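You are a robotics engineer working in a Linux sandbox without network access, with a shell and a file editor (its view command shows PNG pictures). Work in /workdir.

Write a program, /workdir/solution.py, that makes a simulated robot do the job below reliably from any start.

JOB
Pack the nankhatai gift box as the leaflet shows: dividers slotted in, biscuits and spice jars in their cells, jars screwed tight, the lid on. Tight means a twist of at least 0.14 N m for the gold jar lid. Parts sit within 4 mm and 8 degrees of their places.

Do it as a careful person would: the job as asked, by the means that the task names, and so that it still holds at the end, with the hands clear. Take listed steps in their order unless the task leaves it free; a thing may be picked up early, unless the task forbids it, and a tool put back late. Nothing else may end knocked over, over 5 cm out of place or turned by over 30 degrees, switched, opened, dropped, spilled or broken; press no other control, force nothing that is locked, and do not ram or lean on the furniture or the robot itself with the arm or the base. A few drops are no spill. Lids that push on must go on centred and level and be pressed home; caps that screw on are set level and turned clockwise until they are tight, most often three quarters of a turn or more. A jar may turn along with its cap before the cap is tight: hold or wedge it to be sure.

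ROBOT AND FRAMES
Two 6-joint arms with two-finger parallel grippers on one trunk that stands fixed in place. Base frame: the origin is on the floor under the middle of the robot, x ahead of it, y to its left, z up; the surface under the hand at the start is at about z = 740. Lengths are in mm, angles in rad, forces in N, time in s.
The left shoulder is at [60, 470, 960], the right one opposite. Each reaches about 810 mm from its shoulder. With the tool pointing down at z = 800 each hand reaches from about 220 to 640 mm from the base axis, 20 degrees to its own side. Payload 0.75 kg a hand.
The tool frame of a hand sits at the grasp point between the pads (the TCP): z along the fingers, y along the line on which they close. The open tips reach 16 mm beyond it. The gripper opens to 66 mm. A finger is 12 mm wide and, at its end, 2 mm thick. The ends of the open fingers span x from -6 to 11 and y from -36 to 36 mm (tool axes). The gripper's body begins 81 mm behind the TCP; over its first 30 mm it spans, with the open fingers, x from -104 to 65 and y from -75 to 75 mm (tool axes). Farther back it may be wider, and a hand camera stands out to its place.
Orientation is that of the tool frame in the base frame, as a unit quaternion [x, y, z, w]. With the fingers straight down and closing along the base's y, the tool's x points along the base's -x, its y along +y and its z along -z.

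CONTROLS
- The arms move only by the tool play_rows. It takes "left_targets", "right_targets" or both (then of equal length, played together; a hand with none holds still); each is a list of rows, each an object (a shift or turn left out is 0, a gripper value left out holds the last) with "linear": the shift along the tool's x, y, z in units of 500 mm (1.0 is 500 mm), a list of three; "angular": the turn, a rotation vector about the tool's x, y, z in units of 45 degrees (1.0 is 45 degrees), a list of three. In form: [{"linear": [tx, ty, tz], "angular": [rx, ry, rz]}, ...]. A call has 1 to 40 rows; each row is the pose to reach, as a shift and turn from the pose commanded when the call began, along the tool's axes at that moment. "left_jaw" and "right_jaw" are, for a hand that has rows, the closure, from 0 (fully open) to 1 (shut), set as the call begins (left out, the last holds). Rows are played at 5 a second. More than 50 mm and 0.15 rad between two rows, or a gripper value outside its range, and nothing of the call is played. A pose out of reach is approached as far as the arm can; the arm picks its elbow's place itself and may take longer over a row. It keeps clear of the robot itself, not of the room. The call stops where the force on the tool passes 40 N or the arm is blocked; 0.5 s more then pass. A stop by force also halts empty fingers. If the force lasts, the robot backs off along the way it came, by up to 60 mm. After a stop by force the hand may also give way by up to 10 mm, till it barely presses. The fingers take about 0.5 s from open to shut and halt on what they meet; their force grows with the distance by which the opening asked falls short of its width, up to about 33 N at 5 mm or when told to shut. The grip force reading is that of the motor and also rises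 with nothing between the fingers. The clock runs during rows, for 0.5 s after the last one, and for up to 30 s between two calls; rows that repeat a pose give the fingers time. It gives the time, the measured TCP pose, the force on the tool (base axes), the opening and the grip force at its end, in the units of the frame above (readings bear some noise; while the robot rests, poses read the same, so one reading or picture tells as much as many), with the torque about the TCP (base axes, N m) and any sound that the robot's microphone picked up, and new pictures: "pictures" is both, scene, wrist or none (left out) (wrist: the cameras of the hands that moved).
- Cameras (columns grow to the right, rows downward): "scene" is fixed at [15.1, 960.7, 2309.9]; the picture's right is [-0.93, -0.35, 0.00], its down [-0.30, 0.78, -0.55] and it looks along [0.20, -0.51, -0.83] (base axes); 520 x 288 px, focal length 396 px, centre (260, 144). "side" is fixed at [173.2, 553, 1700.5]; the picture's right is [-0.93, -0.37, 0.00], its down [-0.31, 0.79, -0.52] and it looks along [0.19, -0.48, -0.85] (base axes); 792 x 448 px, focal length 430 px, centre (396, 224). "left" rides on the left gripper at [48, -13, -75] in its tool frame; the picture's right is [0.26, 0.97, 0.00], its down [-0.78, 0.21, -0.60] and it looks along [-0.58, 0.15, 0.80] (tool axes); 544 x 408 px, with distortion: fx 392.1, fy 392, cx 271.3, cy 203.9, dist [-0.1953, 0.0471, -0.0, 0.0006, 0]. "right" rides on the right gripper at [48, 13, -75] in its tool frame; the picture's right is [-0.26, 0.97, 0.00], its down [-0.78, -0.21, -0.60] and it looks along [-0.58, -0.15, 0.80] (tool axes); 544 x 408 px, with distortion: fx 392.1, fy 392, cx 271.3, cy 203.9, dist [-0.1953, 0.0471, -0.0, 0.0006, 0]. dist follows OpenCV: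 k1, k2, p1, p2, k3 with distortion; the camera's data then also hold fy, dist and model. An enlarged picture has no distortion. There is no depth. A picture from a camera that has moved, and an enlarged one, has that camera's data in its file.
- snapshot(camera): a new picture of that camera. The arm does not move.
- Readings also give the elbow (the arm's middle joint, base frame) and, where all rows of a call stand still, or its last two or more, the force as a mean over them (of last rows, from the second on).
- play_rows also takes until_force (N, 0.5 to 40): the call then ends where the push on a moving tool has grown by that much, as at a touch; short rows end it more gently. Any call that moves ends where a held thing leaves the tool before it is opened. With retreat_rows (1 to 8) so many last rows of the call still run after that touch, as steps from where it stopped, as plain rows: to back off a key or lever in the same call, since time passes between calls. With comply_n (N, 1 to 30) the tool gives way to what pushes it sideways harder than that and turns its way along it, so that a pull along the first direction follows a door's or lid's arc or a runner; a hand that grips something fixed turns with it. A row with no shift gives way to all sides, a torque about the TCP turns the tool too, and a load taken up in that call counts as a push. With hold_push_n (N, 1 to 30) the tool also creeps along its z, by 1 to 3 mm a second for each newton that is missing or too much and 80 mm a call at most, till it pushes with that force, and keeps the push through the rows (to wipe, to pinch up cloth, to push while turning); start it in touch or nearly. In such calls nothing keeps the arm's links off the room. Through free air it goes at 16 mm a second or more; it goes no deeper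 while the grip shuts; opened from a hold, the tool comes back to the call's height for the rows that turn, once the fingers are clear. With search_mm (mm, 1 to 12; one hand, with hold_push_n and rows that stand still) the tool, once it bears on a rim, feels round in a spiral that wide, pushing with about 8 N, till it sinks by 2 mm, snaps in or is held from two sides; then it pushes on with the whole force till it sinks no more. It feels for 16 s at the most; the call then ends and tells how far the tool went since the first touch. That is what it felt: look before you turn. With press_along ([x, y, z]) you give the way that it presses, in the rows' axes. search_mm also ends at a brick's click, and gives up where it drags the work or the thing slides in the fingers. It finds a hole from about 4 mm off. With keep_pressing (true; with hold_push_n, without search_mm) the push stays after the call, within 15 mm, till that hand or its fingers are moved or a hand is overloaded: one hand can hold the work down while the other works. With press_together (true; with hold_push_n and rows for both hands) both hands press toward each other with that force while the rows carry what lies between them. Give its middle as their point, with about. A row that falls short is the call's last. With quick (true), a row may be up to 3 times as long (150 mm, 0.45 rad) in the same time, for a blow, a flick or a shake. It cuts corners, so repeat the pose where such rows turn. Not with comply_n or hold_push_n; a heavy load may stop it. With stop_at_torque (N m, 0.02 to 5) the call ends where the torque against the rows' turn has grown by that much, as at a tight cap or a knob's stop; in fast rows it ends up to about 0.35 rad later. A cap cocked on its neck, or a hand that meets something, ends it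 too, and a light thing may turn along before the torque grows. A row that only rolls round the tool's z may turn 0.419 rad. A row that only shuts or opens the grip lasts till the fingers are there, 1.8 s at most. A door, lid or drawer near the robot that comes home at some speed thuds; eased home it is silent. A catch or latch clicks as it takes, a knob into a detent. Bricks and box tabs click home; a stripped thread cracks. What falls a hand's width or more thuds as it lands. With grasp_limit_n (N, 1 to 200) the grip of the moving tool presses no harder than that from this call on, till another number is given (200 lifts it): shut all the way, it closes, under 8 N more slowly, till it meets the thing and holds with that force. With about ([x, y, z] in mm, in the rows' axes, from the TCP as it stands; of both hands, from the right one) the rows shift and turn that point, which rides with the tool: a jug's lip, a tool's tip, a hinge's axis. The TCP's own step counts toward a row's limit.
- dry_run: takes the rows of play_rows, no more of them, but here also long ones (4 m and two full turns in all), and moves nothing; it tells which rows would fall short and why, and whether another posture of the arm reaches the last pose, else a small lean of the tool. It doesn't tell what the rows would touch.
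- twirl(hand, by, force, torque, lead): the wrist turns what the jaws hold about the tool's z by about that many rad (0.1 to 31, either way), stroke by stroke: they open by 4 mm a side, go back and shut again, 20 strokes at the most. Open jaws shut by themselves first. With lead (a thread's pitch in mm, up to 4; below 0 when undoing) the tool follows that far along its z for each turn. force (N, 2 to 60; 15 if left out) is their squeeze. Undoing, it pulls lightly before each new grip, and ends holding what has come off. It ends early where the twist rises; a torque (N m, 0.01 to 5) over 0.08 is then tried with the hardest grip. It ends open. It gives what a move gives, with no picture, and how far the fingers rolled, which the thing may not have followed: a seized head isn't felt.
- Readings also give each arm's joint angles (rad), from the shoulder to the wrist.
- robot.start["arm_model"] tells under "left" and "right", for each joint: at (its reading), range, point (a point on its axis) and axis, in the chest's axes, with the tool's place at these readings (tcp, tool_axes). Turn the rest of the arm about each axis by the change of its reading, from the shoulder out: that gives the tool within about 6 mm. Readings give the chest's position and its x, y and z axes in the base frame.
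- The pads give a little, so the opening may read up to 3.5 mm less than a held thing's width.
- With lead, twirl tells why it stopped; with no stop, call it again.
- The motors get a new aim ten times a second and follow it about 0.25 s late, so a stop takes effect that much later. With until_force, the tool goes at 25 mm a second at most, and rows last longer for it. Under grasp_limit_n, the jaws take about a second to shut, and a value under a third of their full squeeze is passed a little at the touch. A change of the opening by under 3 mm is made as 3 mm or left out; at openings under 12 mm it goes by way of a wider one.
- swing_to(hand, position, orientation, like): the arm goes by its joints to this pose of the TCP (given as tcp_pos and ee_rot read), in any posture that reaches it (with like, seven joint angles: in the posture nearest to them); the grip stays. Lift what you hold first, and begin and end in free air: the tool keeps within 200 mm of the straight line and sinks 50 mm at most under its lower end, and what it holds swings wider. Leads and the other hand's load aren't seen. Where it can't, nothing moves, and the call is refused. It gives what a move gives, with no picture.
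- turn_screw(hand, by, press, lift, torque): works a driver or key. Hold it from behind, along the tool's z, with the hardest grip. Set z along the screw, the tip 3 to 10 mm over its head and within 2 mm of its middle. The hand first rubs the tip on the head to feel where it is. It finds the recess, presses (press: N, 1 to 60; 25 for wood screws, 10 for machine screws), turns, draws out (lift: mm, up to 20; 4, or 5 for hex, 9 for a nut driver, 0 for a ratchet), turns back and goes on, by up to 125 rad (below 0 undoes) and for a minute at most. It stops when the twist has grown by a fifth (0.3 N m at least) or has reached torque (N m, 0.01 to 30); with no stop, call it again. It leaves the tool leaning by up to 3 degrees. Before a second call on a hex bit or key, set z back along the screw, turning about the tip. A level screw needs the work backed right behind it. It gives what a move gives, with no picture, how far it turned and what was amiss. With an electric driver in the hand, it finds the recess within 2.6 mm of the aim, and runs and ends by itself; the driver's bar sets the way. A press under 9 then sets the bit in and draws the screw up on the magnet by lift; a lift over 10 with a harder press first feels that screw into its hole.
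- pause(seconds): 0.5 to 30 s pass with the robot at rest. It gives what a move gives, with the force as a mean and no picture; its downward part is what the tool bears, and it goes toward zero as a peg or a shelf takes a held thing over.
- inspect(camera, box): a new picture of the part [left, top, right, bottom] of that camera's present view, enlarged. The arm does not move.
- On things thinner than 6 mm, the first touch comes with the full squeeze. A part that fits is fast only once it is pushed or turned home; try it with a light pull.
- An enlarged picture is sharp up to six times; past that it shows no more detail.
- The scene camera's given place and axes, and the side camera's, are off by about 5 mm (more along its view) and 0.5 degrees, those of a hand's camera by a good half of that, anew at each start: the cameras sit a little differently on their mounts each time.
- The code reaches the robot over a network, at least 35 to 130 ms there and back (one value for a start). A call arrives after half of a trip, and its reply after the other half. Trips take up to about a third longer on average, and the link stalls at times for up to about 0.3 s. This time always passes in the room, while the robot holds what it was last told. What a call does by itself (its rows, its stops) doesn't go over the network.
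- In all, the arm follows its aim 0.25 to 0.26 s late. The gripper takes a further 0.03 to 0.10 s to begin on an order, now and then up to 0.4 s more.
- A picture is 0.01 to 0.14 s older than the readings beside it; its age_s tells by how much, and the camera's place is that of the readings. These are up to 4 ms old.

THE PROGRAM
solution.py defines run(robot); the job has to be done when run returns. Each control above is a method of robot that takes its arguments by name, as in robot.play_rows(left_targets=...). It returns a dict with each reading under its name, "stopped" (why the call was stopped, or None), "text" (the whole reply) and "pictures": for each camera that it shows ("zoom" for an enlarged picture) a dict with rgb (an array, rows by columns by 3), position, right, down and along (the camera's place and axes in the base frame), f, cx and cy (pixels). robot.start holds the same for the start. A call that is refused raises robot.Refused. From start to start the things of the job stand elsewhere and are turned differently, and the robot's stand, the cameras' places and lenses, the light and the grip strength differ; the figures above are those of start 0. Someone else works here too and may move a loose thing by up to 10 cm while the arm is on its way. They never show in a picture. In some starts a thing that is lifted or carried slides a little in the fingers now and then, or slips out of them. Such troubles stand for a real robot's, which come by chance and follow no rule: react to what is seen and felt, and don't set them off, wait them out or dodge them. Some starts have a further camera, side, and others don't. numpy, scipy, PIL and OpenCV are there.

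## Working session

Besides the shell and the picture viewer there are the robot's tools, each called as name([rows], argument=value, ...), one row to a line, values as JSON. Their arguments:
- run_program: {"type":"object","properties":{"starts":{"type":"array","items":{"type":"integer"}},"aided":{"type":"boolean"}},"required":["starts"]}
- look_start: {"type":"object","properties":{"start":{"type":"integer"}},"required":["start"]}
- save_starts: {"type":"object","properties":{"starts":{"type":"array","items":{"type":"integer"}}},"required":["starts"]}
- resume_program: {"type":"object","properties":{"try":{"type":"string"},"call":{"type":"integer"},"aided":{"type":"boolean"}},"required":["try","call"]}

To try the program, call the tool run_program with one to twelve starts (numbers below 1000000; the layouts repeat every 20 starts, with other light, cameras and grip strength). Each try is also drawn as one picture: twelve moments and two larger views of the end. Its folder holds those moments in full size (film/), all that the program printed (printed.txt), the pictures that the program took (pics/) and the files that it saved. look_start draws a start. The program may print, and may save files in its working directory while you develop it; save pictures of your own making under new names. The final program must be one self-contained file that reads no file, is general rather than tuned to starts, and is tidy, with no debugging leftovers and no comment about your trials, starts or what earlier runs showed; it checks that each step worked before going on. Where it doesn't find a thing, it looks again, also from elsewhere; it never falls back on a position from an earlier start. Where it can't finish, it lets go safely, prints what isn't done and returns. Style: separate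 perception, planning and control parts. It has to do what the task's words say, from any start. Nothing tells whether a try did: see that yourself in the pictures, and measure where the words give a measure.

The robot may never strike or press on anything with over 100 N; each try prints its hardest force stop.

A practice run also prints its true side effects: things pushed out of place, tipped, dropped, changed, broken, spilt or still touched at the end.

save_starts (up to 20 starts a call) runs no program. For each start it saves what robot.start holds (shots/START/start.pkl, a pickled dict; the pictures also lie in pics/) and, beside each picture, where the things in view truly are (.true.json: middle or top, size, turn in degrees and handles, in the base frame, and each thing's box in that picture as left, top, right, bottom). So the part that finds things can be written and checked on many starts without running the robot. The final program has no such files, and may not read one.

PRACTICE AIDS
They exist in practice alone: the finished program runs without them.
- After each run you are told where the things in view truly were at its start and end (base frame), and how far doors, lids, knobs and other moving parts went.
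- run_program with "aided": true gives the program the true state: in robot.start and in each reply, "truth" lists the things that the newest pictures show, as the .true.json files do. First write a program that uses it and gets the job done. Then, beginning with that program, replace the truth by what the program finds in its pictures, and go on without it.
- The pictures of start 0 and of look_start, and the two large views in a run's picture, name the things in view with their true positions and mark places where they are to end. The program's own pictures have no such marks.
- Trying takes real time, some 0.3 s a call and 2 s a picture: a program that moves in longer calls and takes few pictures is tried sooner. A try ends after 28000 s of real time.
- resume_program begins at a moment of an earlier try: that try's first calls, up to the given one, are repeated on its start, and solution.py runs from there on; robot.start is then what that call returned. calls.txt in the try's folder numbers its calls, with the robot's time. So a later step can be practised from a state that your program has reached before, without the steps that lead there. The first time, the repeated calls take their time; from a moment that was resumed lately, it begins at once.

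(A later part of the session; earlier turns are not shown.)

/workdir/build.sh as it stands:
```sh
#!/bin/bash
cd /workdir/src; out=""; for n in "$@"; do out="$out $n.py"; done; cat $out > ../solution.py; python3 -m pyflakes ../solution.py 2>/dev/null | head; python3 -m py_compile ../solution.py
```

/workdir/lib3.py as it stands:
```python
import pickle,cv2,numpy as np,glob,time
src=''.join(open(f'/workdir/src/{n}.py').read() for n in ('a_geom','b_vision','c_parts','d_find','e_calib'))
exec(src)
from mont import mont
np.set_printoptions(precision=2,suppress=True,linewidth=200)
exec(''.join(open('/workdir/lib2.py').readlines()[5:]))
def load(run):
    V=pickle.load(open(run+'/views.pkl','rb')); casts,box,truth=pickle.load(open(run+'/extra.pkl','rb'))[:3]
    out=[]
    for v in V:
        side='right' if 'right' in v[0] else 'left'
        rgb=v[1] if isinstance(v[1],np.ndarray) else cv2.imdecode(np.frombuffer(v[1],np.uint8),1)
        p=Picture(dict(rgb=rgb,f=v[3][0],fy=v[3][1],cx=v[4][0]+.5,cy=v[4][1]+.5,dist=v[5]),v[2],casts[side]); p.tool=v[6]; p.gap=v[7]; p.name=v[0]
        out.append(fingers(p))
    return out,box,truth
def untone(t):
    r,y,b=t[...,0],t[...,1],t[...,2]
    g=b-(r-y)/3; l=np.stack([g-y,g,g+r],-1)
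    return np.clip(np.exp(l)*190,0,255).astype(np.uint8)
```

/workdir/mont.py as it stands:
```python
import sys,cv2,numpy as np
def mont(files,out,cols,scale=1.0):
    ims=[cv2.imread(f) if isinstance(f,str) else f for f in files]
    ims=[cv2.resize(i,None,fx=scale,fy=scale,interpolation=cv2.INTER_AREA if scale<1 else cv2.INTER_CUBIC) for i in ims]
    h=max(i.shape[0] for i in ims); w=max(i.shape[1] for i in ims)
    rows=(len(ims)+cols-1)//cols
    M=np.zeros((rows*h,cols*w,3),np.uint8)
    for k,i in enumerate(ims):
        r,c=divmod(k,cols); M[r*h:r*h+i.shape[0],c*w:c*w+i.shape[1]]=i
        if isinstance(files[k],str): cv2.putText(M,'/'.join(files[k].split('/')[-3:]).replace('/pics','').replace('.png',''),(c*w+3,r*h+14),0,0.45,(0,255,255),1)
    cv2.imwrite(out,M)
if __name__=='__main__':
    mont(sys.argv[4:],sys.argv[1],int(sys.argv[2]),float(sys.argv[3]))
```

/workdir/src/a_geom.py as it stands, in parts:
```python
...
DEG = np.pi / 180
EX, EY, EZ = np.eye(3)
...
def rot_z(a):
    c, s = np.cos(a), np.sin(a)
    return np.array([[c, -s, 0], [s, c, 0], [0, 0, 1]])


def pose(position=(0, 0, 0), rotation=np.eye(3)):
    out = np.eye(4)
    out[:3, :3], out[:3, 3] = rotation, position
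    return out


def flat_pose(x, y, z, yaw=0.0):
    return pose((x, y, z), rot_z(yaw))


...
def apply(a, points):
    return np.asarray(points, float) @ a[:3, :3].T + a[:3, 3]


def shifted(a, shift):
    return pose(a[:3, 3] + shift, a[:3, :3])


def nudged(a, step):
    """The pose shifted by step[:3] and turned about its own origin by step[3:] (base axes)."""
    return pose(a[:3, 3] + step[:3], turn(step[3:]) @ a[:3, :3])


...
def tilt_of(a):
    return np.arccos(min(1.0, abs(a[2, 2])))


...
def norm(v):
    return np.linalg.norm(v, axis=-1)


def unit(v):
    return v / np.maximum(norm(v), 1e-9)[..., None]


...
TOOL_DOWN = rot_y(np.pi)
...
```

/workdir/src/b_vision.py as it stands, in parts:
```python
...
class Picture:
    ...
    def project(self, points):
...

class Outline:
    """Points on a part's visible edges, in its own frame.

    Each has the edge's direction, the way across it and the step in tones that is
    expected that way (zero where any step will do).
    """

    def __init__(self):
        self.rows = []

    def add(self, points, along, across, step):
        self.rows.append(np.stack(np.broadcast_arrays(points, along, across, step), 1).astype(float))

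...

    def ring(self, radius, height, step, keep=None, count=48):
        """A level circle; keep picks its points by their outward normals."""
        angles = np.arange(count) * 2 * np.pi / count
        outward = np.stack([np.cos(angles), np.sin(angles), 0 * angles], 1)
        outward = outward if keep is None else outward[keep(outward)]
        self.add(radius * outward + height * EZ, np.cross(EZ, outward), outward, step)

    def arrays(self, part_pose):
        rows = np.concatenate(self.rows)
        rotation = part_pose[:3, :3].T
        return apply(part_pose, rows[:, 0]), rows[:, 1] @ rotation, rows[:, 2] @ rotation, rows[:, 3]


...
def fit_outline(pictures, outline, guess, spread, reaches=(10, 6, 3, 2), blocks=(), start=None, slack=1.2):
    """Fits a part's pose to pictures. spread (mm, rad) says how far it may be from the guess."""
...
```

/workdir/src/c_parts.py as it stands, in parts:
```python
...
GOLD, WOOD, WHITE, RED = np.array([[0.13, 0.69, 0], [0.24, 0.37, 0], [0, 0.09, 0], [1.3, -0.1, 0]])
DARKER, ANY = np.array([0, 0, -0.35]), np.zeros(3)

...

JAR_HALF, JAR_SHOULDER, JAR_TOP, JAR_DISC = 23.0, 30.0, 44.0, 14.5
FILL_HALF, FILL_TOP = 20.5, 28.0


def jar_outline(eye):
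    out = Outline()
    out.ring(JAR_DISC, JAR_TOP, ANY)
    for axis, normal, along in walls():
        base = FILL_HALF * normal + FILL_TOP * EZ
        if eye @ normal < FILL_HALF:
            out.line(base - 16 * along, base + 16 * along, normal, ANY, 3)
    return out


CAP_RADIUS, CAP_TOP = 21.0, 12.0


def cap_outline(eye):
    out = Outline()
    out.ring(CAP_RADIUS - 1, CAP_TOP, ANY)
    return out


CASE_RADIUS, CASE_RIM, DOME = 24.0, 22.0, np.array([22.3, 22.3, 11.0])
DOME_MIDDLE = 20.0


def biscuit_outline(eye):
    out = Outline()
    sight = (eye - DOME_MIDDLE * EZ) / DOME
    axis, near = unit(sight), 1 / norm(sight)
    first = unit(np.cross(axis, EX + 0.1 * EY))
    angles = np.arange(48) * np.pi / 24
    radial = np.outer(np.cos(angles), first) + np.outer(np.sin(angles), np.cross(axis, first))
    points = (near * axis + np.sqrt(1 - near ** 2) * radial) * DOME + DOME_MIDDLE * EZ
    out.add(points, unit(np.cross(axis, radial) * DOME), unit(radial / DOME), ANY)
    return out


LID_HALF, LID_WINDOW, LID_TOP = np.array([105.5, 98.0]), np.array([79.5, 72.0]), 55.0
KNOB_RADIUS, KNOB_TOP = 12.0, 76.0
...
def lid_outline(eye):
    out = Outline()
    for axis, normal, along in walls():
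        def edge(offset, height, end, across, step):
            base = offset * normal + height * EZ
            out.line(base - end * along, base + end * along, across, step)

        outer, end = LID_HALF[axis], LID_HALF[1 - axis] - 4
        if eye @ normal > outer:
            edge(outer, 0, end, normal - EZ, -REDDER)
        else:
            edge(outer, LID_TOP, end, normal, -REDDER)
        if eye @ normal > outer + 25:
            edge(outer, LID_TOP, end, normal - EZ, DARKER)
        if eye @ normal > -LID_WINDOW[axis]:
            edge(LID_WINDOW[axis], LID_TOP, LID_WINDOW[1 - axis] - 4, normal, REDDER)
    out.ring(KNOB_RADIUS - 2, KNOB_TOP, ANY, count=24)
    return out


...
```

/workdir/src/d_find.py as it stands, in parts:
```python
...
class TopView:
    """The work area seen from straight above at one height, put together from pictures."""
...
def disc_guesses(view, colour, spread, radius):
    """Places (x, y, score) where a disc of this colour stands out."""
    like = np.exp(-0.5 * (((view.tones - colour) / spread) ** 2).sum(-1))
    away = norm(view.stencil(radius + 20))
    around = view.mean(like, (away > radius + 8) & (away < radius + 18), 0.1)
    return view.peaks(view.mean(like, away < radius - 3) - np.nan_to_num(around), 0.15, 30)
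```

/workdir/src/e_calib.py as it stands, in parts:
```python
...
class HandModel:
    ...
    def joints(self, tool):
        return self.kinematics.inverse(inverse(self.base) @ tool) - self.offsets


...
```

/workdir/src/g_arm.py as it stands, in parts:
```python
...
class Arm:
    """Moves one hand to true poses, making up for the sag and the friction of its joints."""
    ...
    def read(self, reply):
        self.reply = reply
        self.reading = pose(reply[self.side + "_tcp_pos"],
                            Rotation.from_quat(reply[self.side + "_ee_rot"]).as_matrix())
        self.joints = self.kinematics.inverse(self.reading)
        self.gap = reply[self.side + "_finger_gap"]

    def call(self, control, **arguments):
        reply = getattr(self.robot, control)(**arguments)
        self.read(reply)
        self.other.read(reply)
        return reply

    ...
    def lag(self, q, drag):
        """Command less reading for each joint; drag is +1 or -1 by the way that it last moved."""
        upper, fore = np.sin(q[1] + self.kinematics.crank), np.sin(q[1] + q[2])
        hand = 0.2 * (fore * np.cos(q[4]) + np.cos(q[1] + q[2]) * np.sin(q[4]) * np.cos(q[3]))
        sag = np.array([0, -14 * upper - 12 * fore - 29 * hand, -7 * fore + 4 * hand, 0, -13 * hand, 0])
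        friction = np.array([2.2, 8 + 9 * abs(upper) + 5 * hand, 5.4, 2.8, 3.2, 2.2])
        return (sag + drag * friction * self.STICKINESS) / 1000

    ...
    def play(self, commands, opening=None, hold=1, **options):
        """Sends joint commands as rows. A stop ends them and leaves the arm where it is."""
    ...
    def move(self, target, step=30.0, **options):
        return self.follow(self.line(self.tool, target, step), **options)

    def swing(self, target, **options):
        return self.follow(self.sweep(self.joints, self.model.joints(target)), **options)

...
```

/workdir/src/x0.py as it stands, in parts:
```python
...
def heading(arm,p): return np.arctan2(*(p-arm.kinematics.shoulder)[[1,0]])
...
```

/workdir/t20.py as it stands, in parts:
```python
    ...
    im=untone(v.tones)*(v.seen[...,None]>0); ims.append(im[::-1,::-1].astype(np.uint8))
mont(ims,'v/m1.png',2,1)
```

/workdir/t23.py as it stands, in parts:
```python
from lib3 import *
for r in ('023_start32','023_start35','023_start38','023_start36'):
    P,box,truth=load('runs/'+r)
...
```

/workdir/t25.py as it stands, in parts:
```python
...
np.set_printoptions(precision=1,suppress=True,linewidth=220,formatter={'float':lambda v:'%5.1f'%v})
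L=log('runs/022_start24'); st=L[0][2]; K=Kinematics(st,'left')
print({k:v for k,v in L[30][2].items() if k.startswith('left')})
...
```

run_program(starts=[32])

```text
start 32: the program ran to its end; ended at 71 s after 58 calls; force stops 0; side effects: none; picture: runs/025_start32/film.png
truly, at the start (base frame, mm): gift box middle [466.0, 42.0, 753.0], turned -86.0 degrees; long divider middle [480.0, 300.0, 758.0], turned -90.0 degrees; long divider middle [520.0, 300.0, 758.0], turned -90.0 degrees; short divider middle [560.0, 300.0, 758.0], turned -90.0 degrees; short divider middle [600.0, 300.0, 758.0], turned -90.0 degrees; square saffron jar middle [367.0, 318.0, 770.0], turned -8.0 degrees; square pistachio jar middle [418.0, 238.0, 770.0], turned -96.0 degrees; square clove jar middle [435.0, 398.0, 770.0], turned -96.0 degrees; cardamom biscuit case middle [387.0, -255.0, 764.0], turned -90.0 degrees; rose biscuit case middle [317.0, -173.0, 764.0], turned -90.0 degrees; cocoa biscuit case middle [385.0, -349.0, 764.0], turned -120.0 degrees; cocoa biscuit case middle [431.0, -136.0, 764.0], turned -128.0 degrees; rose biscuit case middle [317.0, -439.0, 756.0], turned -71.0 degrees; cardamom biscuit case middle [317.0, -255.0, 764.0], turned -90.0 degrees; gift box lid middle [554.0, -335.0, 785.0], turned -76.0 degrees; gold jar lid middle [311.0, 450.0, 746.0], turned 91.0 degrees
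truly, at the end (base frame, mm): gift box middle [466.0, 42.0, 753.0], turned -86.0 degrees; long divider middle [480.0, 300.0, 758.0], turned -90.0 degrees; long divider middle [520.0, 300.0, 758.0], turned -90.0 degrees; short divider middle [560.0, 300.0, 758.0], turned -90.0 degrees; short divider middle [600.0, 300.0, 758.0], turned -90.0 degrees; square saffron jar middle [367.0, 318.0, 770.0], turned -8.0 degrees; square pistachio jar middle [418.0, 238.0, 770.0], turned -96.0 degrees; square clove jar middle [435.0, 398.0, 770.0], turned -96.0 degrees; cardamom biscuit case middle [387.0, -255.0, 764.0], turned -90.0 degrees; rose biscuit case middle [317.0, -173.0, 764.0], turned -90.0 degrees; cocoa biscuit case middle [385.0, -349.0, 764.0], turned -120.0 degrees; cocoa biscuit case middle [431.0, -136.0, 764.0], turned -128.0 degrees; rose biscuit case middle [317.0, -439.0, 756.0], turned -71.0 degrees; cardamom biscuit case middle [317.0, -255.0, 764.0], turned -90.0 degrees; gift box lid middle [554.0, -335.0, 785.0], turned -76.0 degrees; gold jar lid middle [311.0, 450.0, 746.0], turned 91.0 degrees
 5.0   0.0]
 24 [ -0.7  -6.0  29.5   2.5   0.4  -0.6] [  0.0   0.0  19.0   1.0   5.0   0.0]
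 20 [ -0.0  -7.5  21.8   2.1   6.9   0.0] [  0.0  -2.0  10.0   1.0  12.0   0.0]
 16 [ -0.5  -6.4   0.2   3.0  15.8  -0.5] [  0.0  -2.0  -7.0   1.0  20.0   0.0]
 12 [ -0.5  -6.4  -0.2   3.0  16.1  -0.5] [  0.0  -2.0  -7.0   1.0  19.0   0.0]
  8 [ -0.3  -6.2  -0.7   1.6   8.0  -0.3] [  0.0  -2.0  -7.0   1.0  10.0   0.0]
  4 [ -0.1  -6.8   2.1   1.6   5.8  -0.1] [  0.0  -2.0  -7.0   1.0  10.0   0.0]
  0 [ -0.2  -5.8  12.3   1.6  -5.3  -0.1] [  0.0  -2.0   7.0   1.0  -4.0   0.0]
 -4 [ -0.3  -8.3   9.1   1.9  -6.8  -0.3] [  0.0  -2.0  -2.0   1.0  -2.0   0.0]
 -8 [ -0.2 -10.0  12.0   1.4 -10.9  -0.1] [  0.0  -4.0  -2.0   1.0  -2.0   0.0]
-12 [ -0.2  -8.7   9.0   1.4  -9.1  -0.2] [  0.0  -4.0  -2.0   1.0  -4.0   0.0]
 -8 [ -0.3  -8.3  10.8   0.9 -14.1  -0.3] [  0.0  -2.0   0.0   1.0  -9.0   0.0]
 -4 [ -0.4 -10.1  27.3   1.4 -26.0  -0.3] [  0.0  -2.0  12.0   1.0 -18.0   0.0]
  0 [ -0.6  -5.5  16.3   1.6  -9.7  -0.5] [  0.0  -4.0  12.0   1.0  -9.0   0.0]
joint 1
  6 [ -0.1  -1.8   7.5   1.2  -7.3  -0.0] [  0.0   2.0   4.0   0.0  -4.0   0.0]
 12 [  0.1  -0.5   4.5   1.2  -5.7   0.2] [  0.0   2.0   2.0   0.0  -4.0   0.0]
 18 [  0.5   3.5  -1.1   1.6  -1.2   0.5] [  0.0   4.0  -2.0   2.0  -2.0   0.0]
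 24 [  0.6  10.5  -2.4   1.9   3.0   0.6] [  0.0  14.0  -7.0   2.0   7.0   0.0]
 30 [  0.4  10.4  -0.5   2.6  -3.1   0.4] [  0.0  14.0  -7.0   2.0   0.0   0.0]
 36 [  1.1  17.2   4.4   1.2  -6.0   1.1] [  0.0  19.0   0.0   2.0  -4.0   0.0]
 30 [ -0.4  14.0   7.3   4.4  -3.4  -0.4] [  0.0  19.0  -2.0   2.0   3.0   0.0]
 24 [  0.5  15.8   2.0   1.6   0.5   0.5] [  0.0  19.0  -3.0   2.0   5.0   0.0]
 18 [  0.4  18.3  -1.7   1.6   1.8   0.4] [  0.0  19.0  -3.0   2.0   2.0   0.0]
 12 [  0.4  14.8  -4.7   1.9   1.1   0.4] [  0.0  19.0 -12.0   2.0   7.0   0.0]
  6 [ -0.2  14.8 -22.4   3.3  10.0  -0.2] [  0.0  19.0 -28.0   2.0  14.0   0.0]
  0 [ -0.5  12.6 -15.1   3.7   7.6  -0.5] [  0.0  18.0 -24.0   2.0  12.0   0.0]
 -6 [  0.0  13.7 -12.6   2.6   5.7   0.0] [  0.0  18.0 -19.0   2.0  10.0   0.0]
-12 [ -0.1   3.6  -4.0   2.8  -0.1  -0.1] [  0.0   7.0  -9.0   2.0   3.0   0.0]
-18 [ -0.5  -6.5   3.2   2.6  -7.2  -0.5] [  0.0  -2.0  -5.0   2.0   0.0   0.0]
-12 [ -0.3 -15.3   8.3   2.6  -3.5  -0.3] [  0.0 -10.0   2.0   2.0   2.0   0.0]
 -6 [ -0.8 -13.8   5.8   3.3  -6.9  -0.8] [  0.0 -10.0   0.0   2.0  -2.0   0.0]
  0 [ -0.4  -8.4 -12.8   2.1   7.9  -0.5] [  0.0  -9.0  -9.0   0.0   5.0   0.0]
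```

```bash
cd /workdir; head -36 runs/025_start32/printed.txt
```

```text
elbow 0.5945837959210197
joint 2
  4 [  0.0   0.0   0.0   0.0   0.0   0.0] [  0.0   0.0   0.0   0.0   0.0   0.0]
  8 [  0.2   4.4  -2.8  -0.2   5.7   0.2] [  0.0  -2.0   7.0   0.0   0.0   0.0]
 12 [  0.3  -0.3  18.2   0.7  -5.2   0.3] [  2.0   0.0  17.0   0.0  -5.0   0.0]
 16 [ -0.2  -1.2   8.3   1.8   4.0  -0.2] [  2.0  -2.0   5.0   0.0   7.0   0.0]
 20 [ -0.2   3.0   4.6   2.3   6.4  -0.2] [  2.0   0.0  10.0   0.0   3.0   0.0]
 24 [  0.4   1.5  -1.5  -0.0  17.2   0.4] [  2.0  -2.0   3.0  -2.0  14.0   2.0]
 20 [  1.1  -1.0  -4.7  -0.9  17.3   1.1] [  2.0   0.0  -9.0  -2.0  19.0   2.0]
 16 [  0.6   1.0  -5.9  -0.2  12.1   0.6] [  2.0   0.0  -7.0  -2.0  14.0   2.0]
 12 [  1.2   2.2 -18.8  -2.3  19.9   1.1] [  2.0   0.0 -18.0  -2.0  19.0   2.0]
  8 [  1.3   2.8 -14.7  -2.8  12.4   1.2] [  2.0   2.0 -12.0  -2.0  10.0   2.0]
  4 [  1.4   2.3 -13.4  -2.8  11.6   1.4] [  2.0   2.0 -12.0  -2.0  10.0   2.0]
  0 [  0.8   7.2 -36.9  -1.4  21.4   0.7] [  2.0   9.0 -42.0  -2.0  26.0   2.0]
 -4 [  1.3   7.8 -25.4  -2.6  10.9   1.3] [  2.0  10.0 -32.0  -3.0  16.0   2.0]
 -8 [  1.1  12.6 -46.8  -1.4  25.8   1.0] [  2.0   9.0 -42.0  -3.0  21.0   2.0]
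-12 [  1.7  12.5 -45.9  -3.0  23.8   1.6] [  2.0  10.0 -42.0  -3.0  21.0   2.0]
 -8 [  1.1  12.3 -40.5  -1.4  19.8   1.0] [  2.0  10.0 -37.0  -3.0  17.0   2.0]
 -4 [  1.8  12.3 -22.6  -2.8  10.7   1.8] [  2.0  10.0 -19.0  -3.0   9.0   2.0]
  0 [  1.8  15.5 -32.1  -3.5  21.5   1.8] [  2.0   9.0 -21.0  -3.0  16.0   2.0]
joint 4
  4 [ -0.5  -2.4  10.0   2.1  -3.7  -0.5] [  0.0   1.0   3.0   0.0  -2.0   0.0]
  8 [ -0.8  -1.2  23.5   2.3  -8.3  -0.8] [  0.0   1.0  19.0   0.0  -7.0   0.0]
 12 [ -0.6  -5.3  27.1   1.2  -6.2  -0.5] [  0.0   0.0  17.0   0.0  -2.0   0.0]
 16 [ -0.6  -5.4  26.2   1.2  -5.3  -0.5] [  0.0   0.0  16.0   0.0   0.0   0.0]
 20 [ -0.5  -6.5  28.9   2.1  -1.2  -0.5] [  0.0   0.0  17.0   0.0   5.0   0.0]
 24 [ -0.7  -6.0  29.5   2.5   0.4  -0.6] [  0.0   0.0  19.0   1.0   5.0   0.0]
 20 [ -0.0  -7.5  21.8   2.1   6.9   0.0] [  0.0  -2.0  10.0   1.0  12.0   0.0]
 16 [ -0.5  -6.4   0.2   3.0  15.8  -0.5] [  0.0  -2.0  -7.0   1.0  20.0   0.0]
 12 [ -0.5  -6.4  -0.2   3.0  16.1  -0.5] [  0.0  -2.0  -7.0   1.0  19.0   0.0]
  8 [ -0.3  -6.2  -0.7   1.6   8.0  -0.3] [  0.0  -2.0  -7.0   1.0  10.0   0.0]
  4 [ -0.1  -6.8   2.1   1.6   5.8  -0.1] [  0.0  -2.0  -7.0   1.0  10.0   0.0]
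  0 [ -0.2  -5.8  12.3   1.6  -5.3  -0.1] [  0.0  -2.0   7.0   1.0  -4.0   0.0]
 -4 [ -0.3  -8.3   9.1   1.9  -6.8  -0.3] [  0.0  -2.0  -2.0   1.0  -2.0   0.0]
 -8 [ -0.2 -10.0  12.0   1.4 -10.9  -0.1] [  0.0  -4.0  -2.0   1.0  -2.0   0.0]
-12 [ -0.2  -8.7   9.0   1.4  -9.1  -0.2] [  0.0  -4.0  -2.0   1.0  -4.0   0.0]
```

```bash
cd /workdir; cat > src/y3.py <<'EOF'
np.set_printoptions(precision=1,suppress=True,linewidth=220,formatter={'float':lambda v:'%5.1f'%v})
def run(robot):
    A={s:Arm(robot,s) for s in ('left','right')}; L,R=A['left'],A['right']; L.other,R.other=R,L
    R.swing(pose([300,-450,1000],TOOL_DOWN))
    J=lambda: np.array(L.reply['left_joint angles'])[L.kinematics.joints]
    P=np.array([400,0,880.]); T=pose(P,rot_z(heading(L,P))@TOOL_DOWN); L.swing(shifted(T,[0,0,25]));L.move(T,step=8); print('elbow',L.joints[2])
    L.play([L.joints+L.lag(L.joints,0)],hold=3)
    for name,lin,ang,n in (('roll',[0,0,0],[0,0,.06],2),('tiny',[0,.00002,0],[0,0,0],2),('side 2',[0,.004,0],[0,0,0],2),('side 2 long',[0,.004,0],[0,0,0],8),('side 10',[0,.02,0],[0,0,0],2),('pitch',[0,0,0],[0,.004,0],2),('down',[0,0,.004],[0,0,0],2)):
        out=[]; j0=J()
        for k in range(12):
            s=(1,-1)[k%2]
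            L.call('play_rows',left_targets=[dict(linear=[s*v for v in lin],angular=[s*v for v in ang])]*n); out.append((J()-j0)*1000)
        out=np.array(out); print(name); print(out[:,[0,1,2,4]].T.round().astype(int))
EOF
./build.sh a_geom b_vision c_parts d_find e_calib g_arm dev x0 y3
```

```text
(no output)
```

run_program(starts=[32])

```text
start 32: the program ran to its end; ended at 105 s after 88 calls; force stops 0; side effects: none; picture: runs/026_start32/film.png
truly, at the start (base frame, mm): gift box middle [466.0, 42.0, 753.0], turned -86.0 degrees; long divider middle [480.0, 300.0, 758.0], turned -90.0 degrees; long divider middle [520.0, 300.0, 758.0], turned -90.0 degrees; short divider middle [560.0, 300.0, 758.0], turned -90.0 degrees; short divider middle [600.0, 300.0, 758.0], turned -90.0 degrees; square saffron jar middle [367.0, 318.0, 770.0], turned -8.0 degrees; square pistachio jar middle [418.0, 238.0, 770.0], turned -96.0 degrees; square clove jar middle [435.0, 398.0, 770.0], turned -96.0 degrees; cardamom biscuit case middle [387.0, -255.0, 764.0], turned -90.0 degrees; rose biscuit case middle [317.0, -173.0, 764.0], turned -90.0 degrees; cocoa biscuit case middle [385.0, -349.0, 764.0], turned -120.0 degrees; cocoa biscuit case middle [431.0, -136.0, 764.0], turned -128.0 degrees; rose biscuit case middle [317.0, -439.0, 756.0], turned -71.0 degrees; cardamom biscuit case middle [317.0, -255.0, 764.0], turned -90.0 degrees; gift box lid middle [554.0, -335.0, 785.0], turned -76.0 degrees; gold jar lid middle [311.0, 450.0, 746.0], turned 91.0 degrees
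truly, at the end (base frame, mm): gift box middle [466.0, 42.0, 753.0], turned -86.0 degrees; long divider middle [480.0, 300.0, 758.0], turned -90.0 degrees; long divider middle [520.0, 300.0, 758.0], turned -90.0 degrees; short divider middle [560.0, 300.0, 758.0], turned -90.0 degrees; short divider middle [600.0, 300.0, 758.0], turned -90.0 degrees; square saffron jar middle [367.0, 318.0, 770.0], turned -8.0 degrees; square pistachio jar middle [418.0, 238.0, 770.0], turned -96.0 degrees; square clove jar middle [435.0, 398.0, 770.0], turned -96.0 degrees; cardamom biscuit case middle [387.0, -255.0, 764.0], turned -90.0 degrees; rose biscuit case middle [317.0, -173.0, 764.0], turned -90.0 degrees; cocoa biscuit case middle [385.0, -349.0, 764.0], turned -120.0 degrees; cocoa biscuit case middle [431.0, -136.0, 764.0], turned -128.0 degrees; rose biscuit case middle [317.0, -439.0, 756.0], turned -71.0 degrees; cardamom biscuit case middle [317.0, -255.0, 764.0], turned -90.0 degrees; gift box lid middle [554.0, -335.0, 785.0], turned -76.0 degrees; gold jar lid middle [311.0, 450.0, 746.0], turned 91.0 degrees
elbow 0.6128475399558717
roll
[[  0   0   0  -2  -2  -2   0   0   0   0   0   0]
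 [  0  -1  -1  -1  -1  -1  -1  -1  -1  -1  -1  -1]
 [  0   0   0  -8  -8 -21 -17 -17 -17 -17 -15 -15]
 [  0   0   0   2   3  12  10   9   9   7   7   5]]
tiny
[[ 0  0  0  0  0  0  0  0  0  0  0  0]
 [ 0  0  0  0  0  0  0  0  0  0  0  0]
 [ 0  1  1  1  1  1  3  3  3  3  3  3]
 [ 0 -2 -2 -2 -2 -2 -2 -2 -2 -2 -2 -2]]
side 2
[[ 0  0  0  0  0  0 -2 -2 -2 -2 -2 -2]
 [-2 -2 -2 -2  0 -2 -2 -2 -2 -2 -2 -2]
 [ 2  0  0  0  7  7 -5 -7 -5 -7 -2  5]
 [-1  0  0  0 -3  0  9  9  9  9  7  2]]
side 2 long
[[  0   0   0   0   0   0   0   0   0   0   0   0]
 [  0   0   0   2   0   2   2   2   0   0   0   0]
 [ -3  -8  -8 -10  -8 -10  -7  -3  -3   0 -10 -10]
 [  0   4   4   4   4   4   4   4   4   0   5   5]]
side 10
[[-15   2 -21   0 -15   4 -17   4 -15   2 -15   0]
 [  0   0   0   0  -2   0   0   0  -2   0  -2   0]
 [  5   7   9  17   9   5  14  12  10  -4  -9  -4]
 [ -1  -3  -5  -8  -3  -3  -5  -5  -5   4   6   4]]
pitch
[[  0   0   0   0   0   0   0   0   0   0   0   0]
 [  0   0   0   0   0   0   0   0   0   0   0   0]
 [  4   4   2   2  21  21  21  13  11   6   4   4]
 [ -2  -2  -2  -2 -11 -11 -11  -9  -9  -5  -5  -4]]
down
[[  0   0   0   0   0   0   0   0   0   0   0   0]
 [  0   0   0   0   0   0   0   0   0   0   0   0]
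 [  2   9  23  19  19  14  12   7  14  16  16  14]
 [ -3  -5 -15 -10 -10  -5  -7  -3 -10  -8  -8  -8]]
```

```bash
cd /workdir; python3 - <<'EOF'
s=open('src/y3.py').read()
i=s.index("    for name,lin")
s=s[:i]+'''    for mm,n in ((.05,1),(.15,1),(.4,1),(.9,1),(1.4,1),(2,20)):
        out=[]; j0=J()
        for k in range(12):
            s=(1,-1)[k%2]
            L.call('play_rows',left_targets=[dict(linear=[0,s*mm/500*(i+1)/n,0],angular=[0,0,0]) for i in range(n)]); out.append((J()-j0)*1000)
        out=np.array(out); print(mm,n,out[:,2].round().astype(int))
'''
open('src/y3.py','w').write(s)
EOF
./build.sh a_geom b_vision c_parts d_find e_calib g_arm dev x0 y3
```

```text
(no output)
```

run_program(starts=[32])

```text
start 32: the program ran to its end; ended at 110 s after 76 calls; force stops 0; side effects: none; picture: runs/027_start32/film.png
truly, at the start (base frame, mm): gift box middle [466.0, 42.0, 753.0], turned -86.0 degrees; long divider middle [480.0, 300.0, 758.0], turned -90.0 degrees; long divider middle [520.0, 300.0, 758.0], turned -90.0 degrees; short divider middle [560.0, 300.0, 758.0], turned -90.0 degrees; short divider middle [600.0, 300.0, 758.0], turned -90.0 degrees; square saffron jar middle [367.0, 318.0, 770.0], turned -8.0 degrees; square pistachio jar middle [418.0, 238.0, 770.0], turned -96.0 degrees; square clove jar middle [435.0, 398.0, 770.0], turned -96.0 degrees; cardamom biscuit case middle [387.0, -255.0, 764.0], turned -90.0 degrees; rose biscuit case middle [317.0, -173.0, 764.0], turned -90.0 degrees; cocoa biscuit case middle [385.0, -349.0, 764.0], turned -120.0 degrees; cocoa biscuit case middle [431.0, -136.0, 764.0], turned -128.0 degrees; rose biscuit case middle [317.0, -439.0, 756.0], turned -71.0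 degrees; cardamom biscuit case middle [317.0, -255.0, 764.0], turned -90.0 degrees; gift box lid middle [554.0, -335.0, 785.0], turned -76.0 degrees; gold jar lid middle [311.0, 450.0, 746.0], turned 91.0 degrees
truly, at the end (base frame, mm): gift box middle [466.0, 42.0, 753.0], turned -86.0 degrees; long divider middle [480.0, 300.0, 758.0], turned -90.0 degrees; long divider middle [520.0, 300.0, 758.0], turned -90.0 degrees; short divider middle [560.0, 300.0, 758.0], turned -90.0 degrees; short divider middle [600.0, 300.0, 758.0], turned -90.0 degrees; square saffron jar middle [367.0, 318.0, 770.0], turned -8.0 degrees; square pistachio jar middle [418.0, 238.0, 770.0], turned -96.0 degrees; square clove jar middle [435.0, 398.0, 770.0], turned -96.0 degrees; cardamom biscuit case middle [387.0, -255.0, 764.0], turned -90.0 degrees; rose biscuit case middle [317.0, -173.0, 764.0], turned -90.0 degrees; cocoa biscuit case middle [385.0, -349.0, 764.0], turned -120.0 degrees; cocoa biscuit case middle [431.0, -136.0, 764.0], turned -128.0 degrees; rose biscuit case middle [317.0, -439.0, 756.0], turned -71.0 degrees; cardamom biscuit case middle [317.0, -255.0, 764.0], turned -90.0 degrees; gift box lid middle [554.0, -335.0, 785.0], turned -76.0 degrees; gold jar lid middle [311.0, 450.0, 746.0], turned 91.0 degrees
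elbow 0.612779371244886
0.05 1 [  0  -5  -8  -8  -8 -10 -10 -10 -12 -14 -15 -14]
0.15 1 [-5 -7  2  2  4  4  2  2  2  2  0  0]
0.4 1 [  0 -10 -10 -10   7   7   9   7   7   7   7   6]
0.9 1 [ 1  1  0  0  0  0  1  1  1  1 -2 -4]
1.4 1 [ 2  2  5 12 14 11 11 12  9  7  4  0]
2 20 [11  9 12  7  9  4  2  4  5  4 11  9]
```

```bash
cd /workdir; cat > t26.py <<'EOF'
from lib3 import *
import sys
ims=[]
for r in ('023_start36','023_start38','023_start39','022_start24'):
    P,box,truth=load('runs/'+r)
    for t in truth:
        if 'biscuit' in t['name'] and (t['tilt'] or (r[-2:]=='39' and 'rose' not in t['name'] and t['centre'][0]>380)) or 'jar' in t['name'] and t['tilt'] and r[-2:]!='24':
            c=np.array(t['centre'])
            for p in P:
                px=p.project(c)
                if 'close' in p.name and norm(px-[271,98])<25:
                    x,y=px.astype(int); im=np.pad(p.rgb,((90,90),(90,90),(0,0)))[y:y+180,x:x+180]
                    im=cv2.resize(np.clip(im*1.25,0,255)[:,:,::-1].astype(np.uint8),None,fx=1.7,fy=1.7,interpolation=cv2.INTER_CUBIC); cv2.putText(im,'%s T%d'%(r[-2:],t['tilt']),(3,15),0,.5,(0,255,255),1); ims.append(im)
mont(ims,'v/m1.png',6,1)
EOF
python3 t26.py
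```

```text
(no output)
```

View /workdir/v/m1.png

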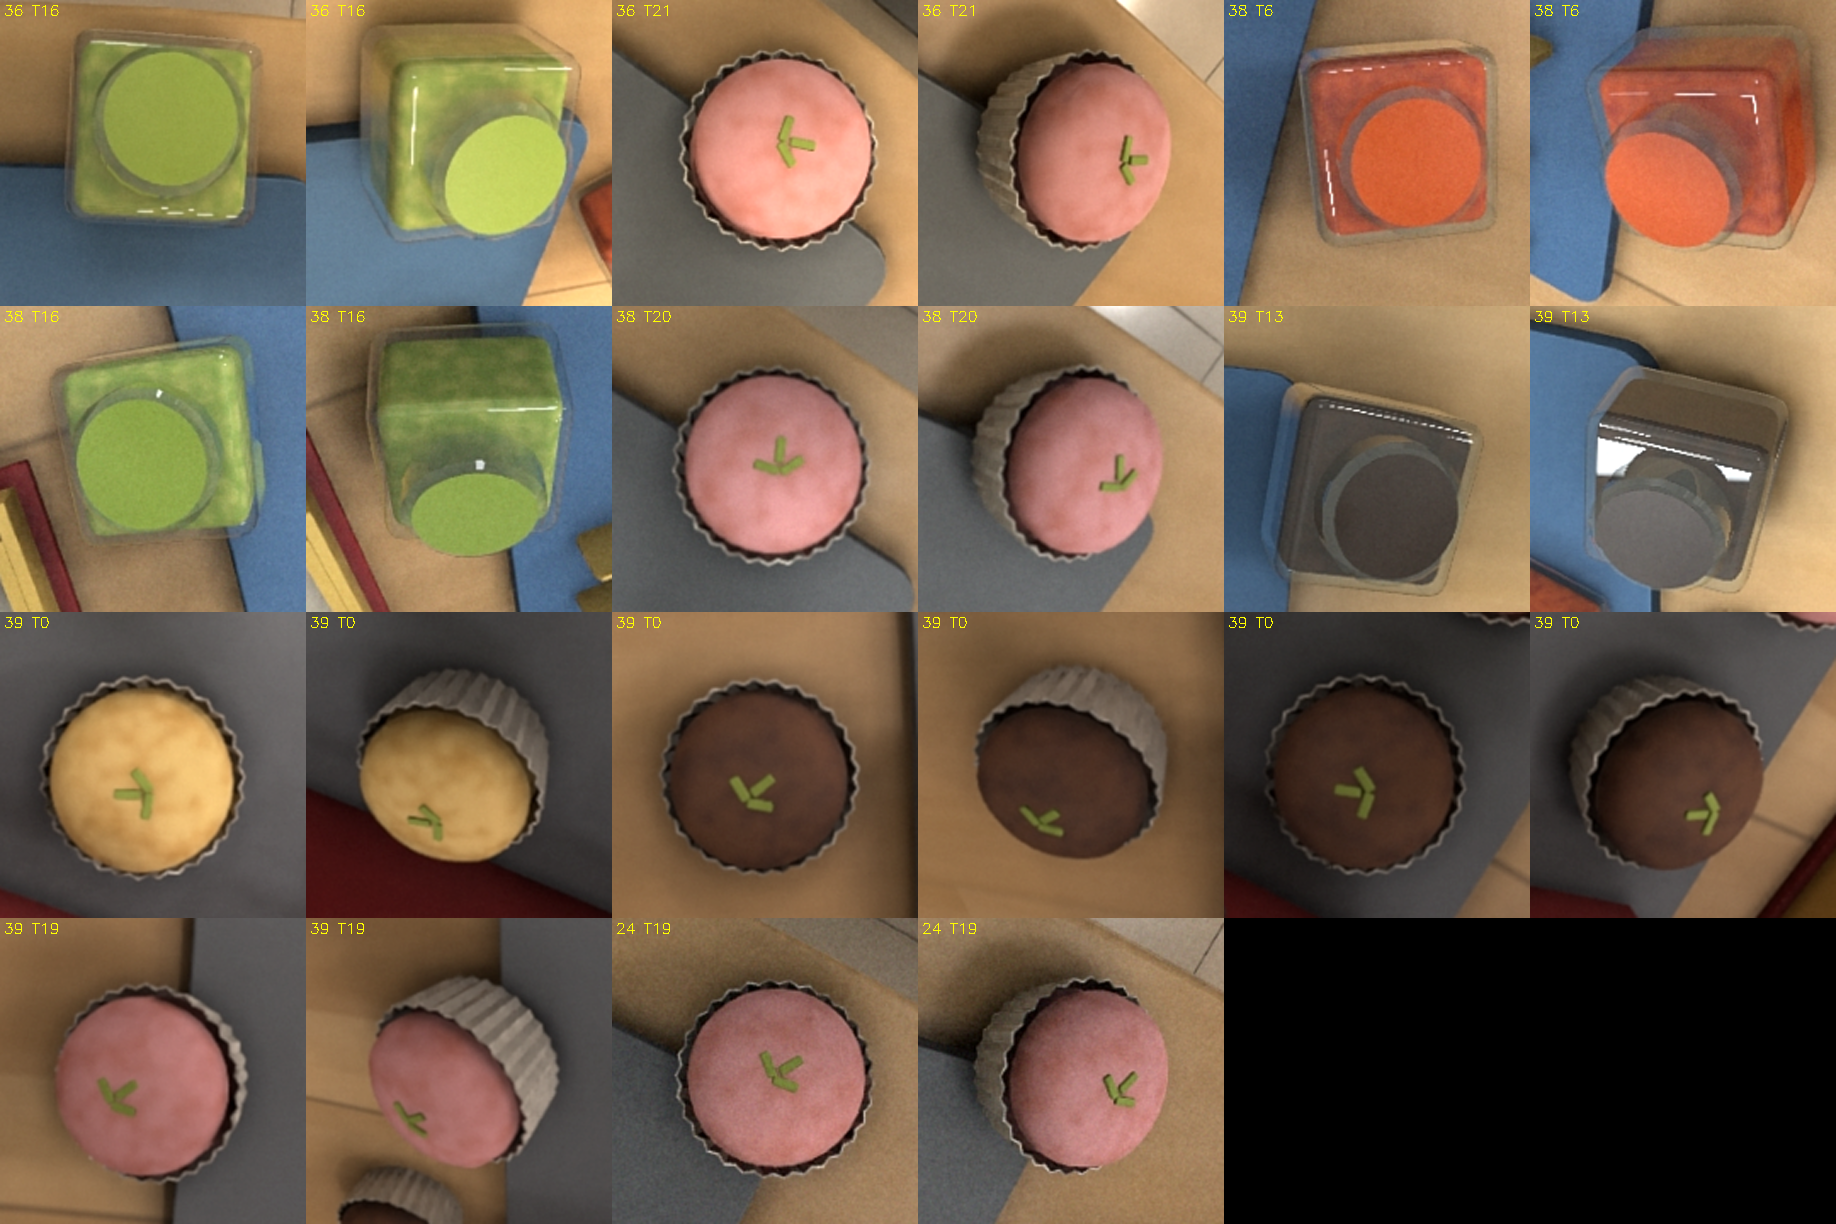

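```bash
cd /workdir; python3 - <<'EOF'
s=open('src/b_vision.py').read()
old=s[s.index("    def ring(self"):s.index("    def arrays")]
new='''    def ring(self, radius, height, step, keep=slice(None)):
        """A level circle; keep picks some of its points."""
        self.add(radius * RADIAL[keep] + height * EZ, np.cross(EZ, RADIAL[keep]), RADIAL[keep], step)

    def contour(self, eye, core, first, second, rounding):
        """What stands out against the background of a rounded edge between two square faces."""
        core, first, second = np.broadcast_arrays(core, first, second)
        along = np.cross(first, second)
        normal = unit(np.cross(along, core - eye))
        a, b = (normal * first).sum(1), (normal * second).sum(1)
        keep = a * b > 0
        normal = (normal * np.sign(a)[:, None])[keep]
        self.add(core[keep] + rounding * normal, along[keep], normal, ANY)

'''
s=s.replace(old,new)
s=s.replace('''class Outline:
''','''ANY = np.zeros(3)
RADIAL = np.array([rot_z(angle)[:, 0] for angle in np.arange(48) * np.pi / 24])


class Outline:
''')
open('src/b_vision.py','w').write(s)
s=open('src/c_parts.py').read()
s=s.replace("DARKER, ANY = np.array([0, 0, -0.35]), np.zeros(3)","DARKER = np.array([0, 0, -0.35])")
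s=s.replace("out.ring(KNOB_RADIUS - 2, KNOB_TOP, ANY, count=24)","out.ring(KNOB_RADIUS - 2, KNOB_TOP, ANY, slice(0, None, 2))")
old=s[s.index("JAR_HALF, JAR_SHOULDER"):s.index("LID_HALF, LID_WINDOW")]
new='''JAR_HALF, JAR_SHOULDER, JAR_TOP, JAR_DISC = 23.0, 30.0, 44.0, 14.5
FILL_HALF, FILL_FOOT, FILL_TOP, FILL_ROUNDING = 20.5, 3.0, 28.0, 2.5


def jar_outline(eye):
    out = Outline()
    out.ring(JAR_DISC, JAR_TOP, ANY)
    half, low, high = FILL_HALF - FILL_ROUNDING, FILL_FOOT + FILL_ROUNDING, FILL_TOP - FILL_ROUNDING
    for normal in RADIAL[::12]:
        along = np.cross(EZ, normal)
        edge = half * normal + np.outer(np.arange(-15, 16, 3), along)
        top = edge + high * EZ
        behind_neck = norm((top + (eye - top) * (JAR_TOP - 2 - high) / (eye[2] - high))[:, :2]) < JAR_DISC + 1
        out.contour(eye, top[~behind_neck], normal, EZ, FILL_ROUNDING)
        out.contour(eye, edge + low * EZ, normal, -EZ, FILL_ROUNDING)
        if norm(eye[:2]) > 0.4 * eye[2]:
            corner = half * (normal + along) + np.outer(np.linspace(low + 1, high - 1, 5), EZ)
            out.contour(eye, corner, normal, along, FILL_ROUNDING)
    return out


CAP_RADIUS, CAP_TOP, CAP_ROUNDING = 21.0, 12.0, 1.0


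def cap_outline(eye):
    out = Outline()
    core = (CAP_RADIUS - CAP_ROUNDING) * RADIAL
    out.contour(eye, core + (CAP_TOP - CAP_ROUNDING) * EZ, RADIAL, EZ, CAP_ROUNDING)
    out.contour(eye, core + CAP_ROUNDING * EZ, RADIAL, -EZ, CAP_ROUNDING)
    out.ring(CAP_RADIUS - CAP_ROUNDING / 2, CAP_TOP - CAP_ROUNDING / 2, ANY, RADIAL @ eye > CAP_RADIUS + 0.25 * eye[2])
    return out


CASE_RADIUS, CASE_FOOT, CASE_RIM, BISCUIT_TOP = 24.0, 19.0, 22.0, 33.0
DOME, DOME_MIDDLE = np.array([22.3, 22.3, 11.0]), 20.0


def biscuit_outline(eye):
    out = Outline()
    sight = (eye - DOME_MIDDLE * EZ) / DOME
    axis, near = unit(sight), 1 / norm(sight)
    first = unit(np.cross(axis, EX + 0.1 * EY))
    radial = RADIAL[:, :2] @ [first, np.cross(axis, first)]
    points = (near * axis + np.sqrt(1 - near ** 2) * radial) * DOME + DOME_MIDDLE * EZ
    out.add(points, unit(np.cross(axis, radial) * DOME), unit(radial / DOME), ANY)
    out.ring(CASE_FOOT, 0, ANY, RADIAL @ eye > CASE_FOOT + 0.4 * eye[2])
    return out


'''
open('src/c_parts.py','w').write(s.replace(old,new))
EOF
cat > t27.py <<'EOF'
from lib3 import *
import lib3,sys
RUNS=['023_start27','023_start32','023_start36','023_start38','023_start39','022_start24','022_start31']
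def cases():
    C=[]
    for r in RUNS:
        P,box,truth=load('runs/'+r); close=[p for p in P if 'close' in p.name]
        S=[p for p in P if 'survey' in p.name]
        caps=[dict(name='cap',centre=[x,y,750],tilt=-1,yaw=0,size=[42,42,12]) for x,y,s in disc_guesses(TopView(S,756,2),[.13,.72,-.4],[.08,.17,.5],21) if norm([x,y]-box[:2,3])>150 and y>0][:3]
        for t in truth+caps:
            k='jar' if 'square' in t['name'] else 'biscuit' if 'biscuit' in t['name'] else 'cap' if t['name']=='cap' else None
            if not k: continue
            c=np.array(t['centre']); ps=[p for p in close if norm(p.project(c)-[271,98])<25]
            if len(ps)==2: C.append((r[-2:],k,t,ps))
    return C
OUT={'jar':jar_outline,'cap':cap_outline,'biscuit':biscuit_outline}
def fit(k,t,ps):
    c=np.array(t['centre']); h=t['size'][2]; mid=flat_pose(c[0]+1,c[1]+2,c[2],t['yaw']*DEG); best=None
    for a in [None]+list(range(0,360,60)):
        M=mid if a is None else nudged(mid,np.r_[0,0,0,rot_z(a*DEG)[:,0]*.28])
        G=M@pose((0,0,-h/2)); f=fit_outline(ps,OUT[k],G,[8,8,5,.2,.2,.1],(16,10,6,3,2))
        if best is None or f.matched*f.share>best.matched*best.share: best=f
    return best
if __name__=='__main__':
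    C=cases(); F=[]
    for r,k,t,ps in C:
        f=fit(k,t,ps); F.append(f.pose); h=t['size'][2]
        print(r,t['name'][:16].ljust(16),'T%3d'%t['tilt'],'%5.1f'%(tilt_of(f.pose)/DEG),apply(f.pose,[0,0,h/2])-t['centre'],'z %.1f'%f.pose[2,3],f.matched,f.seen)
    pickle.dump([(r,k,t,ps,f) for (r,k,t,ps),f in zip(C,F)],open('cases.pkl','wb'))
EOF
time python3 t27.py | sort -k2,2 -s
```

```text
27 cap              T -1   2.2 [-0.98 -0.93  3.22] z 747.2 92 113
27 cap              T -1   1.7 [ 1.68  1.62 -3.68] z 740.3 97 112
27 cap              T -1   1.8 [-0.19  1.89  3.55] z 747.6 96 113
32 cap              T -1   1.6 [-0.52  0.29  3.69] z 747.7 89 113
32 cap              T -1   3.3 [-0.65  1.39 -3.83] z 740.2 76 112
32 cap              T -1  11.9 [-0.18 -0.61  0.35] z 744.5 99 115
36 cap              T -1   1.7 [-0.    0.07  3.49] z 747.5 100 114
36 cap              T -1   1.3 [-3.63  0.57 -4.7 ] z 739.3 96 111
38 cap              T -1   1.3 [ 0.22 -1.95  4.48] z 748.5 84 113
38 cap              T -1   2.2 [ 1.76  3.07 -4.89] z 739.1 89 112
38 cap              T -1   2.0 [0.59 3.01 2.64] z 746.6 88 114
39 cap              T -1   1.9 [ 0.26 -1.84  2.94] z 746.9 90 113
39 cap              T -1   2.4 [ 0.67  1.85 -4.56] z 739.4 101 112
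39 cap              T -1   1.7 [ 0.34 -1.32  3.43] z 747.4 95 113
27 cardamom biscuit T  0   5.5 [1.4  4.44 2.58] z 750.2 85 109
27 cardamom biscuit T  0   6.1 [4.27 7.22 1.77] z 741.4 87 106
32 cardamom biscuit T  0   7.9 [-5.42  0.59  1.19] z 748.9 79 106
32 cardamom biscuit T  0   3.2 [-6.1   0.92  1.38] z 748.9 84 106
36 cardamom biscuit T  0  10.2 [-0.16  2.17  0.57] z 748.3 78 110
36 cardamom biscuit T  0   0.0 [1. 2. 0.] z 747.5 0 109
38 cardamom biscuit T  0   5.3 [ 2.58  1.39 -1.15] z 738.4 81 112
38 cardamom biscuit T  0   6.6 [0.44 0.51 4.27] z 751.9 83 107
39 cardamom biscuit T  0   6.2 [ 3.11 -0.94  2.98] z 750.6 82 109
39 cardamom biscuit T  0   8.3 [ 3.99 -0.96  0.38] z 748.0 77 104
24 cardamom biscuit T  0   2.7 [1.15 3.61 2.01] z 749.5 79 110
24 cardamom biscuit T  0   7.4 [1.31 2.66 1.04] z 748.7 77 109
31 cardamom biscuit T  0   5.3 [5.95 0.57 2.36] z 749.9 81 109
31 cardamom biscuit T  0   7.5 [ 5.35 -0.63  2.2 ] z 749.8 76 105
27 cocoa biscuit ca T  0   6.0 [2.77 4.8  2.44] z 750.0 70 109
27 cocoa biscuit ca T  0   6.3 [0.95 4.85 1.72] z 749.3 72 106
32 cocoa biscuit ca T  0   8.0 [-5.2   0.62  0.92] z 748.6 82 107
32 cocoa biscuit ca T  0   1.2 [-6.49  0.14  2.46] z 750.0 80 108
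36 cocoa biscuit ca T  0   7.1 [0.56 2.71 0.52] z 740.1 77 108
36 cocoa biscuit ca T  0   1.5 [-2.13  1.92  2.7 ] z 750.2 80 108
38 cocoa biscuit ca T  0   6.5 [2.39 0.96 2.25] z 741.9 65 109
38 cocoa biscuit ca T  0   6.1 [0.14 1.53 2.24] z 749.8 84 106
39 cocoa biscuit ca T  0   5.4 [ 2.51 -1.21  1.93] z 741.5 63 109
39 cocoa biscuit ca T  0   1.1 [ 4.48 -2.26  3.02] z 750.5 76 108
24 cocoa biscuit ca T  0   6.6 [2.35 2.68 1.03] z 740.6 79 108
27 rose biscuit cas T  0   7.3 [0.29 3.45 2.19] z 749.8 83 107
27 rose biscuit cas T  0   5.8 [2.68 6.02 2.61] z 750.2 82 109
32 rose biscuit cas T  0   2.6 [-6.27  1.06  1.43] z 748.9 81 107
32 rose biscuit cas T  0   7.6 [-5.55 -0.19  0.49] z 740.1 73 107
36 rose biscuit cas T 21  15.6 [-2.37  1.39  2.48] z 749.6 81 106
36 rose biscuit cas T  0   3.4 [-0.2   2.51  1.68] z 749.2 80 109
38 rose biscuit cas T 20  14.8 [0.82 1.6  1.68] z 748.7 78 104
38 rose biscuit cas T  0   5.7 [1.34 3.83 3.1 ] z 750.7 74 109
39 rose biscuit cas T  0   3.1 [ 4.24 -0.83  1.39] z 748.9 86 107
39 rose biscuit cas T 19  14.1 [ 2.04 -1.46  3.3 ] z 749.3 71 112
24 rose biscuit cas T 19  14.0 [0.36 1.69 2.59] z 748.6 80 103
24 rose biscuit cas T  0   3.0 [1.49 3.82 1.69] z 749.2 82 109
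27 square saffron j T  0  20.2 [-5.46  4.33  6.87] z 748.2 73 158
27 square pistachio T 15  15.3 [-6.05  6.34  0.44] z 746.2 156 168
27 square clove jar T 11   7.8 [-1.11  5.41  3.13] z 747.3 56 175
32 square saffron j T  0   0.7 [-9.09  0.07  0.56] z 748.6 148 173
32 square pistachio T  0   0.4 [-8.21  0.57  0.62] z 748.6 147 175
32 square clove jar T  0   6.8 [-6.68 -0.06  1.14] z 749.3 115 176
36 square saffron j T  0   0.7 [-6.19  1.07 -0.09] z 739.9 148 173
36 square pistachio T 16  16.7 [-5.63  1.33  0.57] z 746.5 148 170
36 square clove jar T  0   8.7 [-3.53 -0.48  0.45] z 748.7 103 172
38 square saffron j T  6   6.5 [-4.61  3.8   0.2 ] z 742.3 109 166
38 square pistachio T 16  15.4 [-3.35  2.17  0.65] z 746.4 147 169
38 square clove jar T  0   4.5 [-3.04  2.4   0.61] z 748.7 101 172
39 square saffron j T  0   0.7 [ 8.7  -2.39  0.77] z 748.8 146 171
39 square pistachio T  0   0.2 [ 6.77 -2.41  0.31] z 748.3 149 170
39 square clove jar T 13  11.2 [ 8.37 -0.48  1.59] z 746.0 120 165
24 square saffron j T  0   0.4 [-2.86  3.12  0.84] z 748.8 152 172
24 square clove jar T  0   0.5 [-4.37  2.56  0.52] z 740.5 144 173
31 square clove jar T  0   0.3 [1.36 1.1  1.37] z 749.4 140 171
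real	0m18.498s
user	0m16.382s
sys	0m2.197s
```

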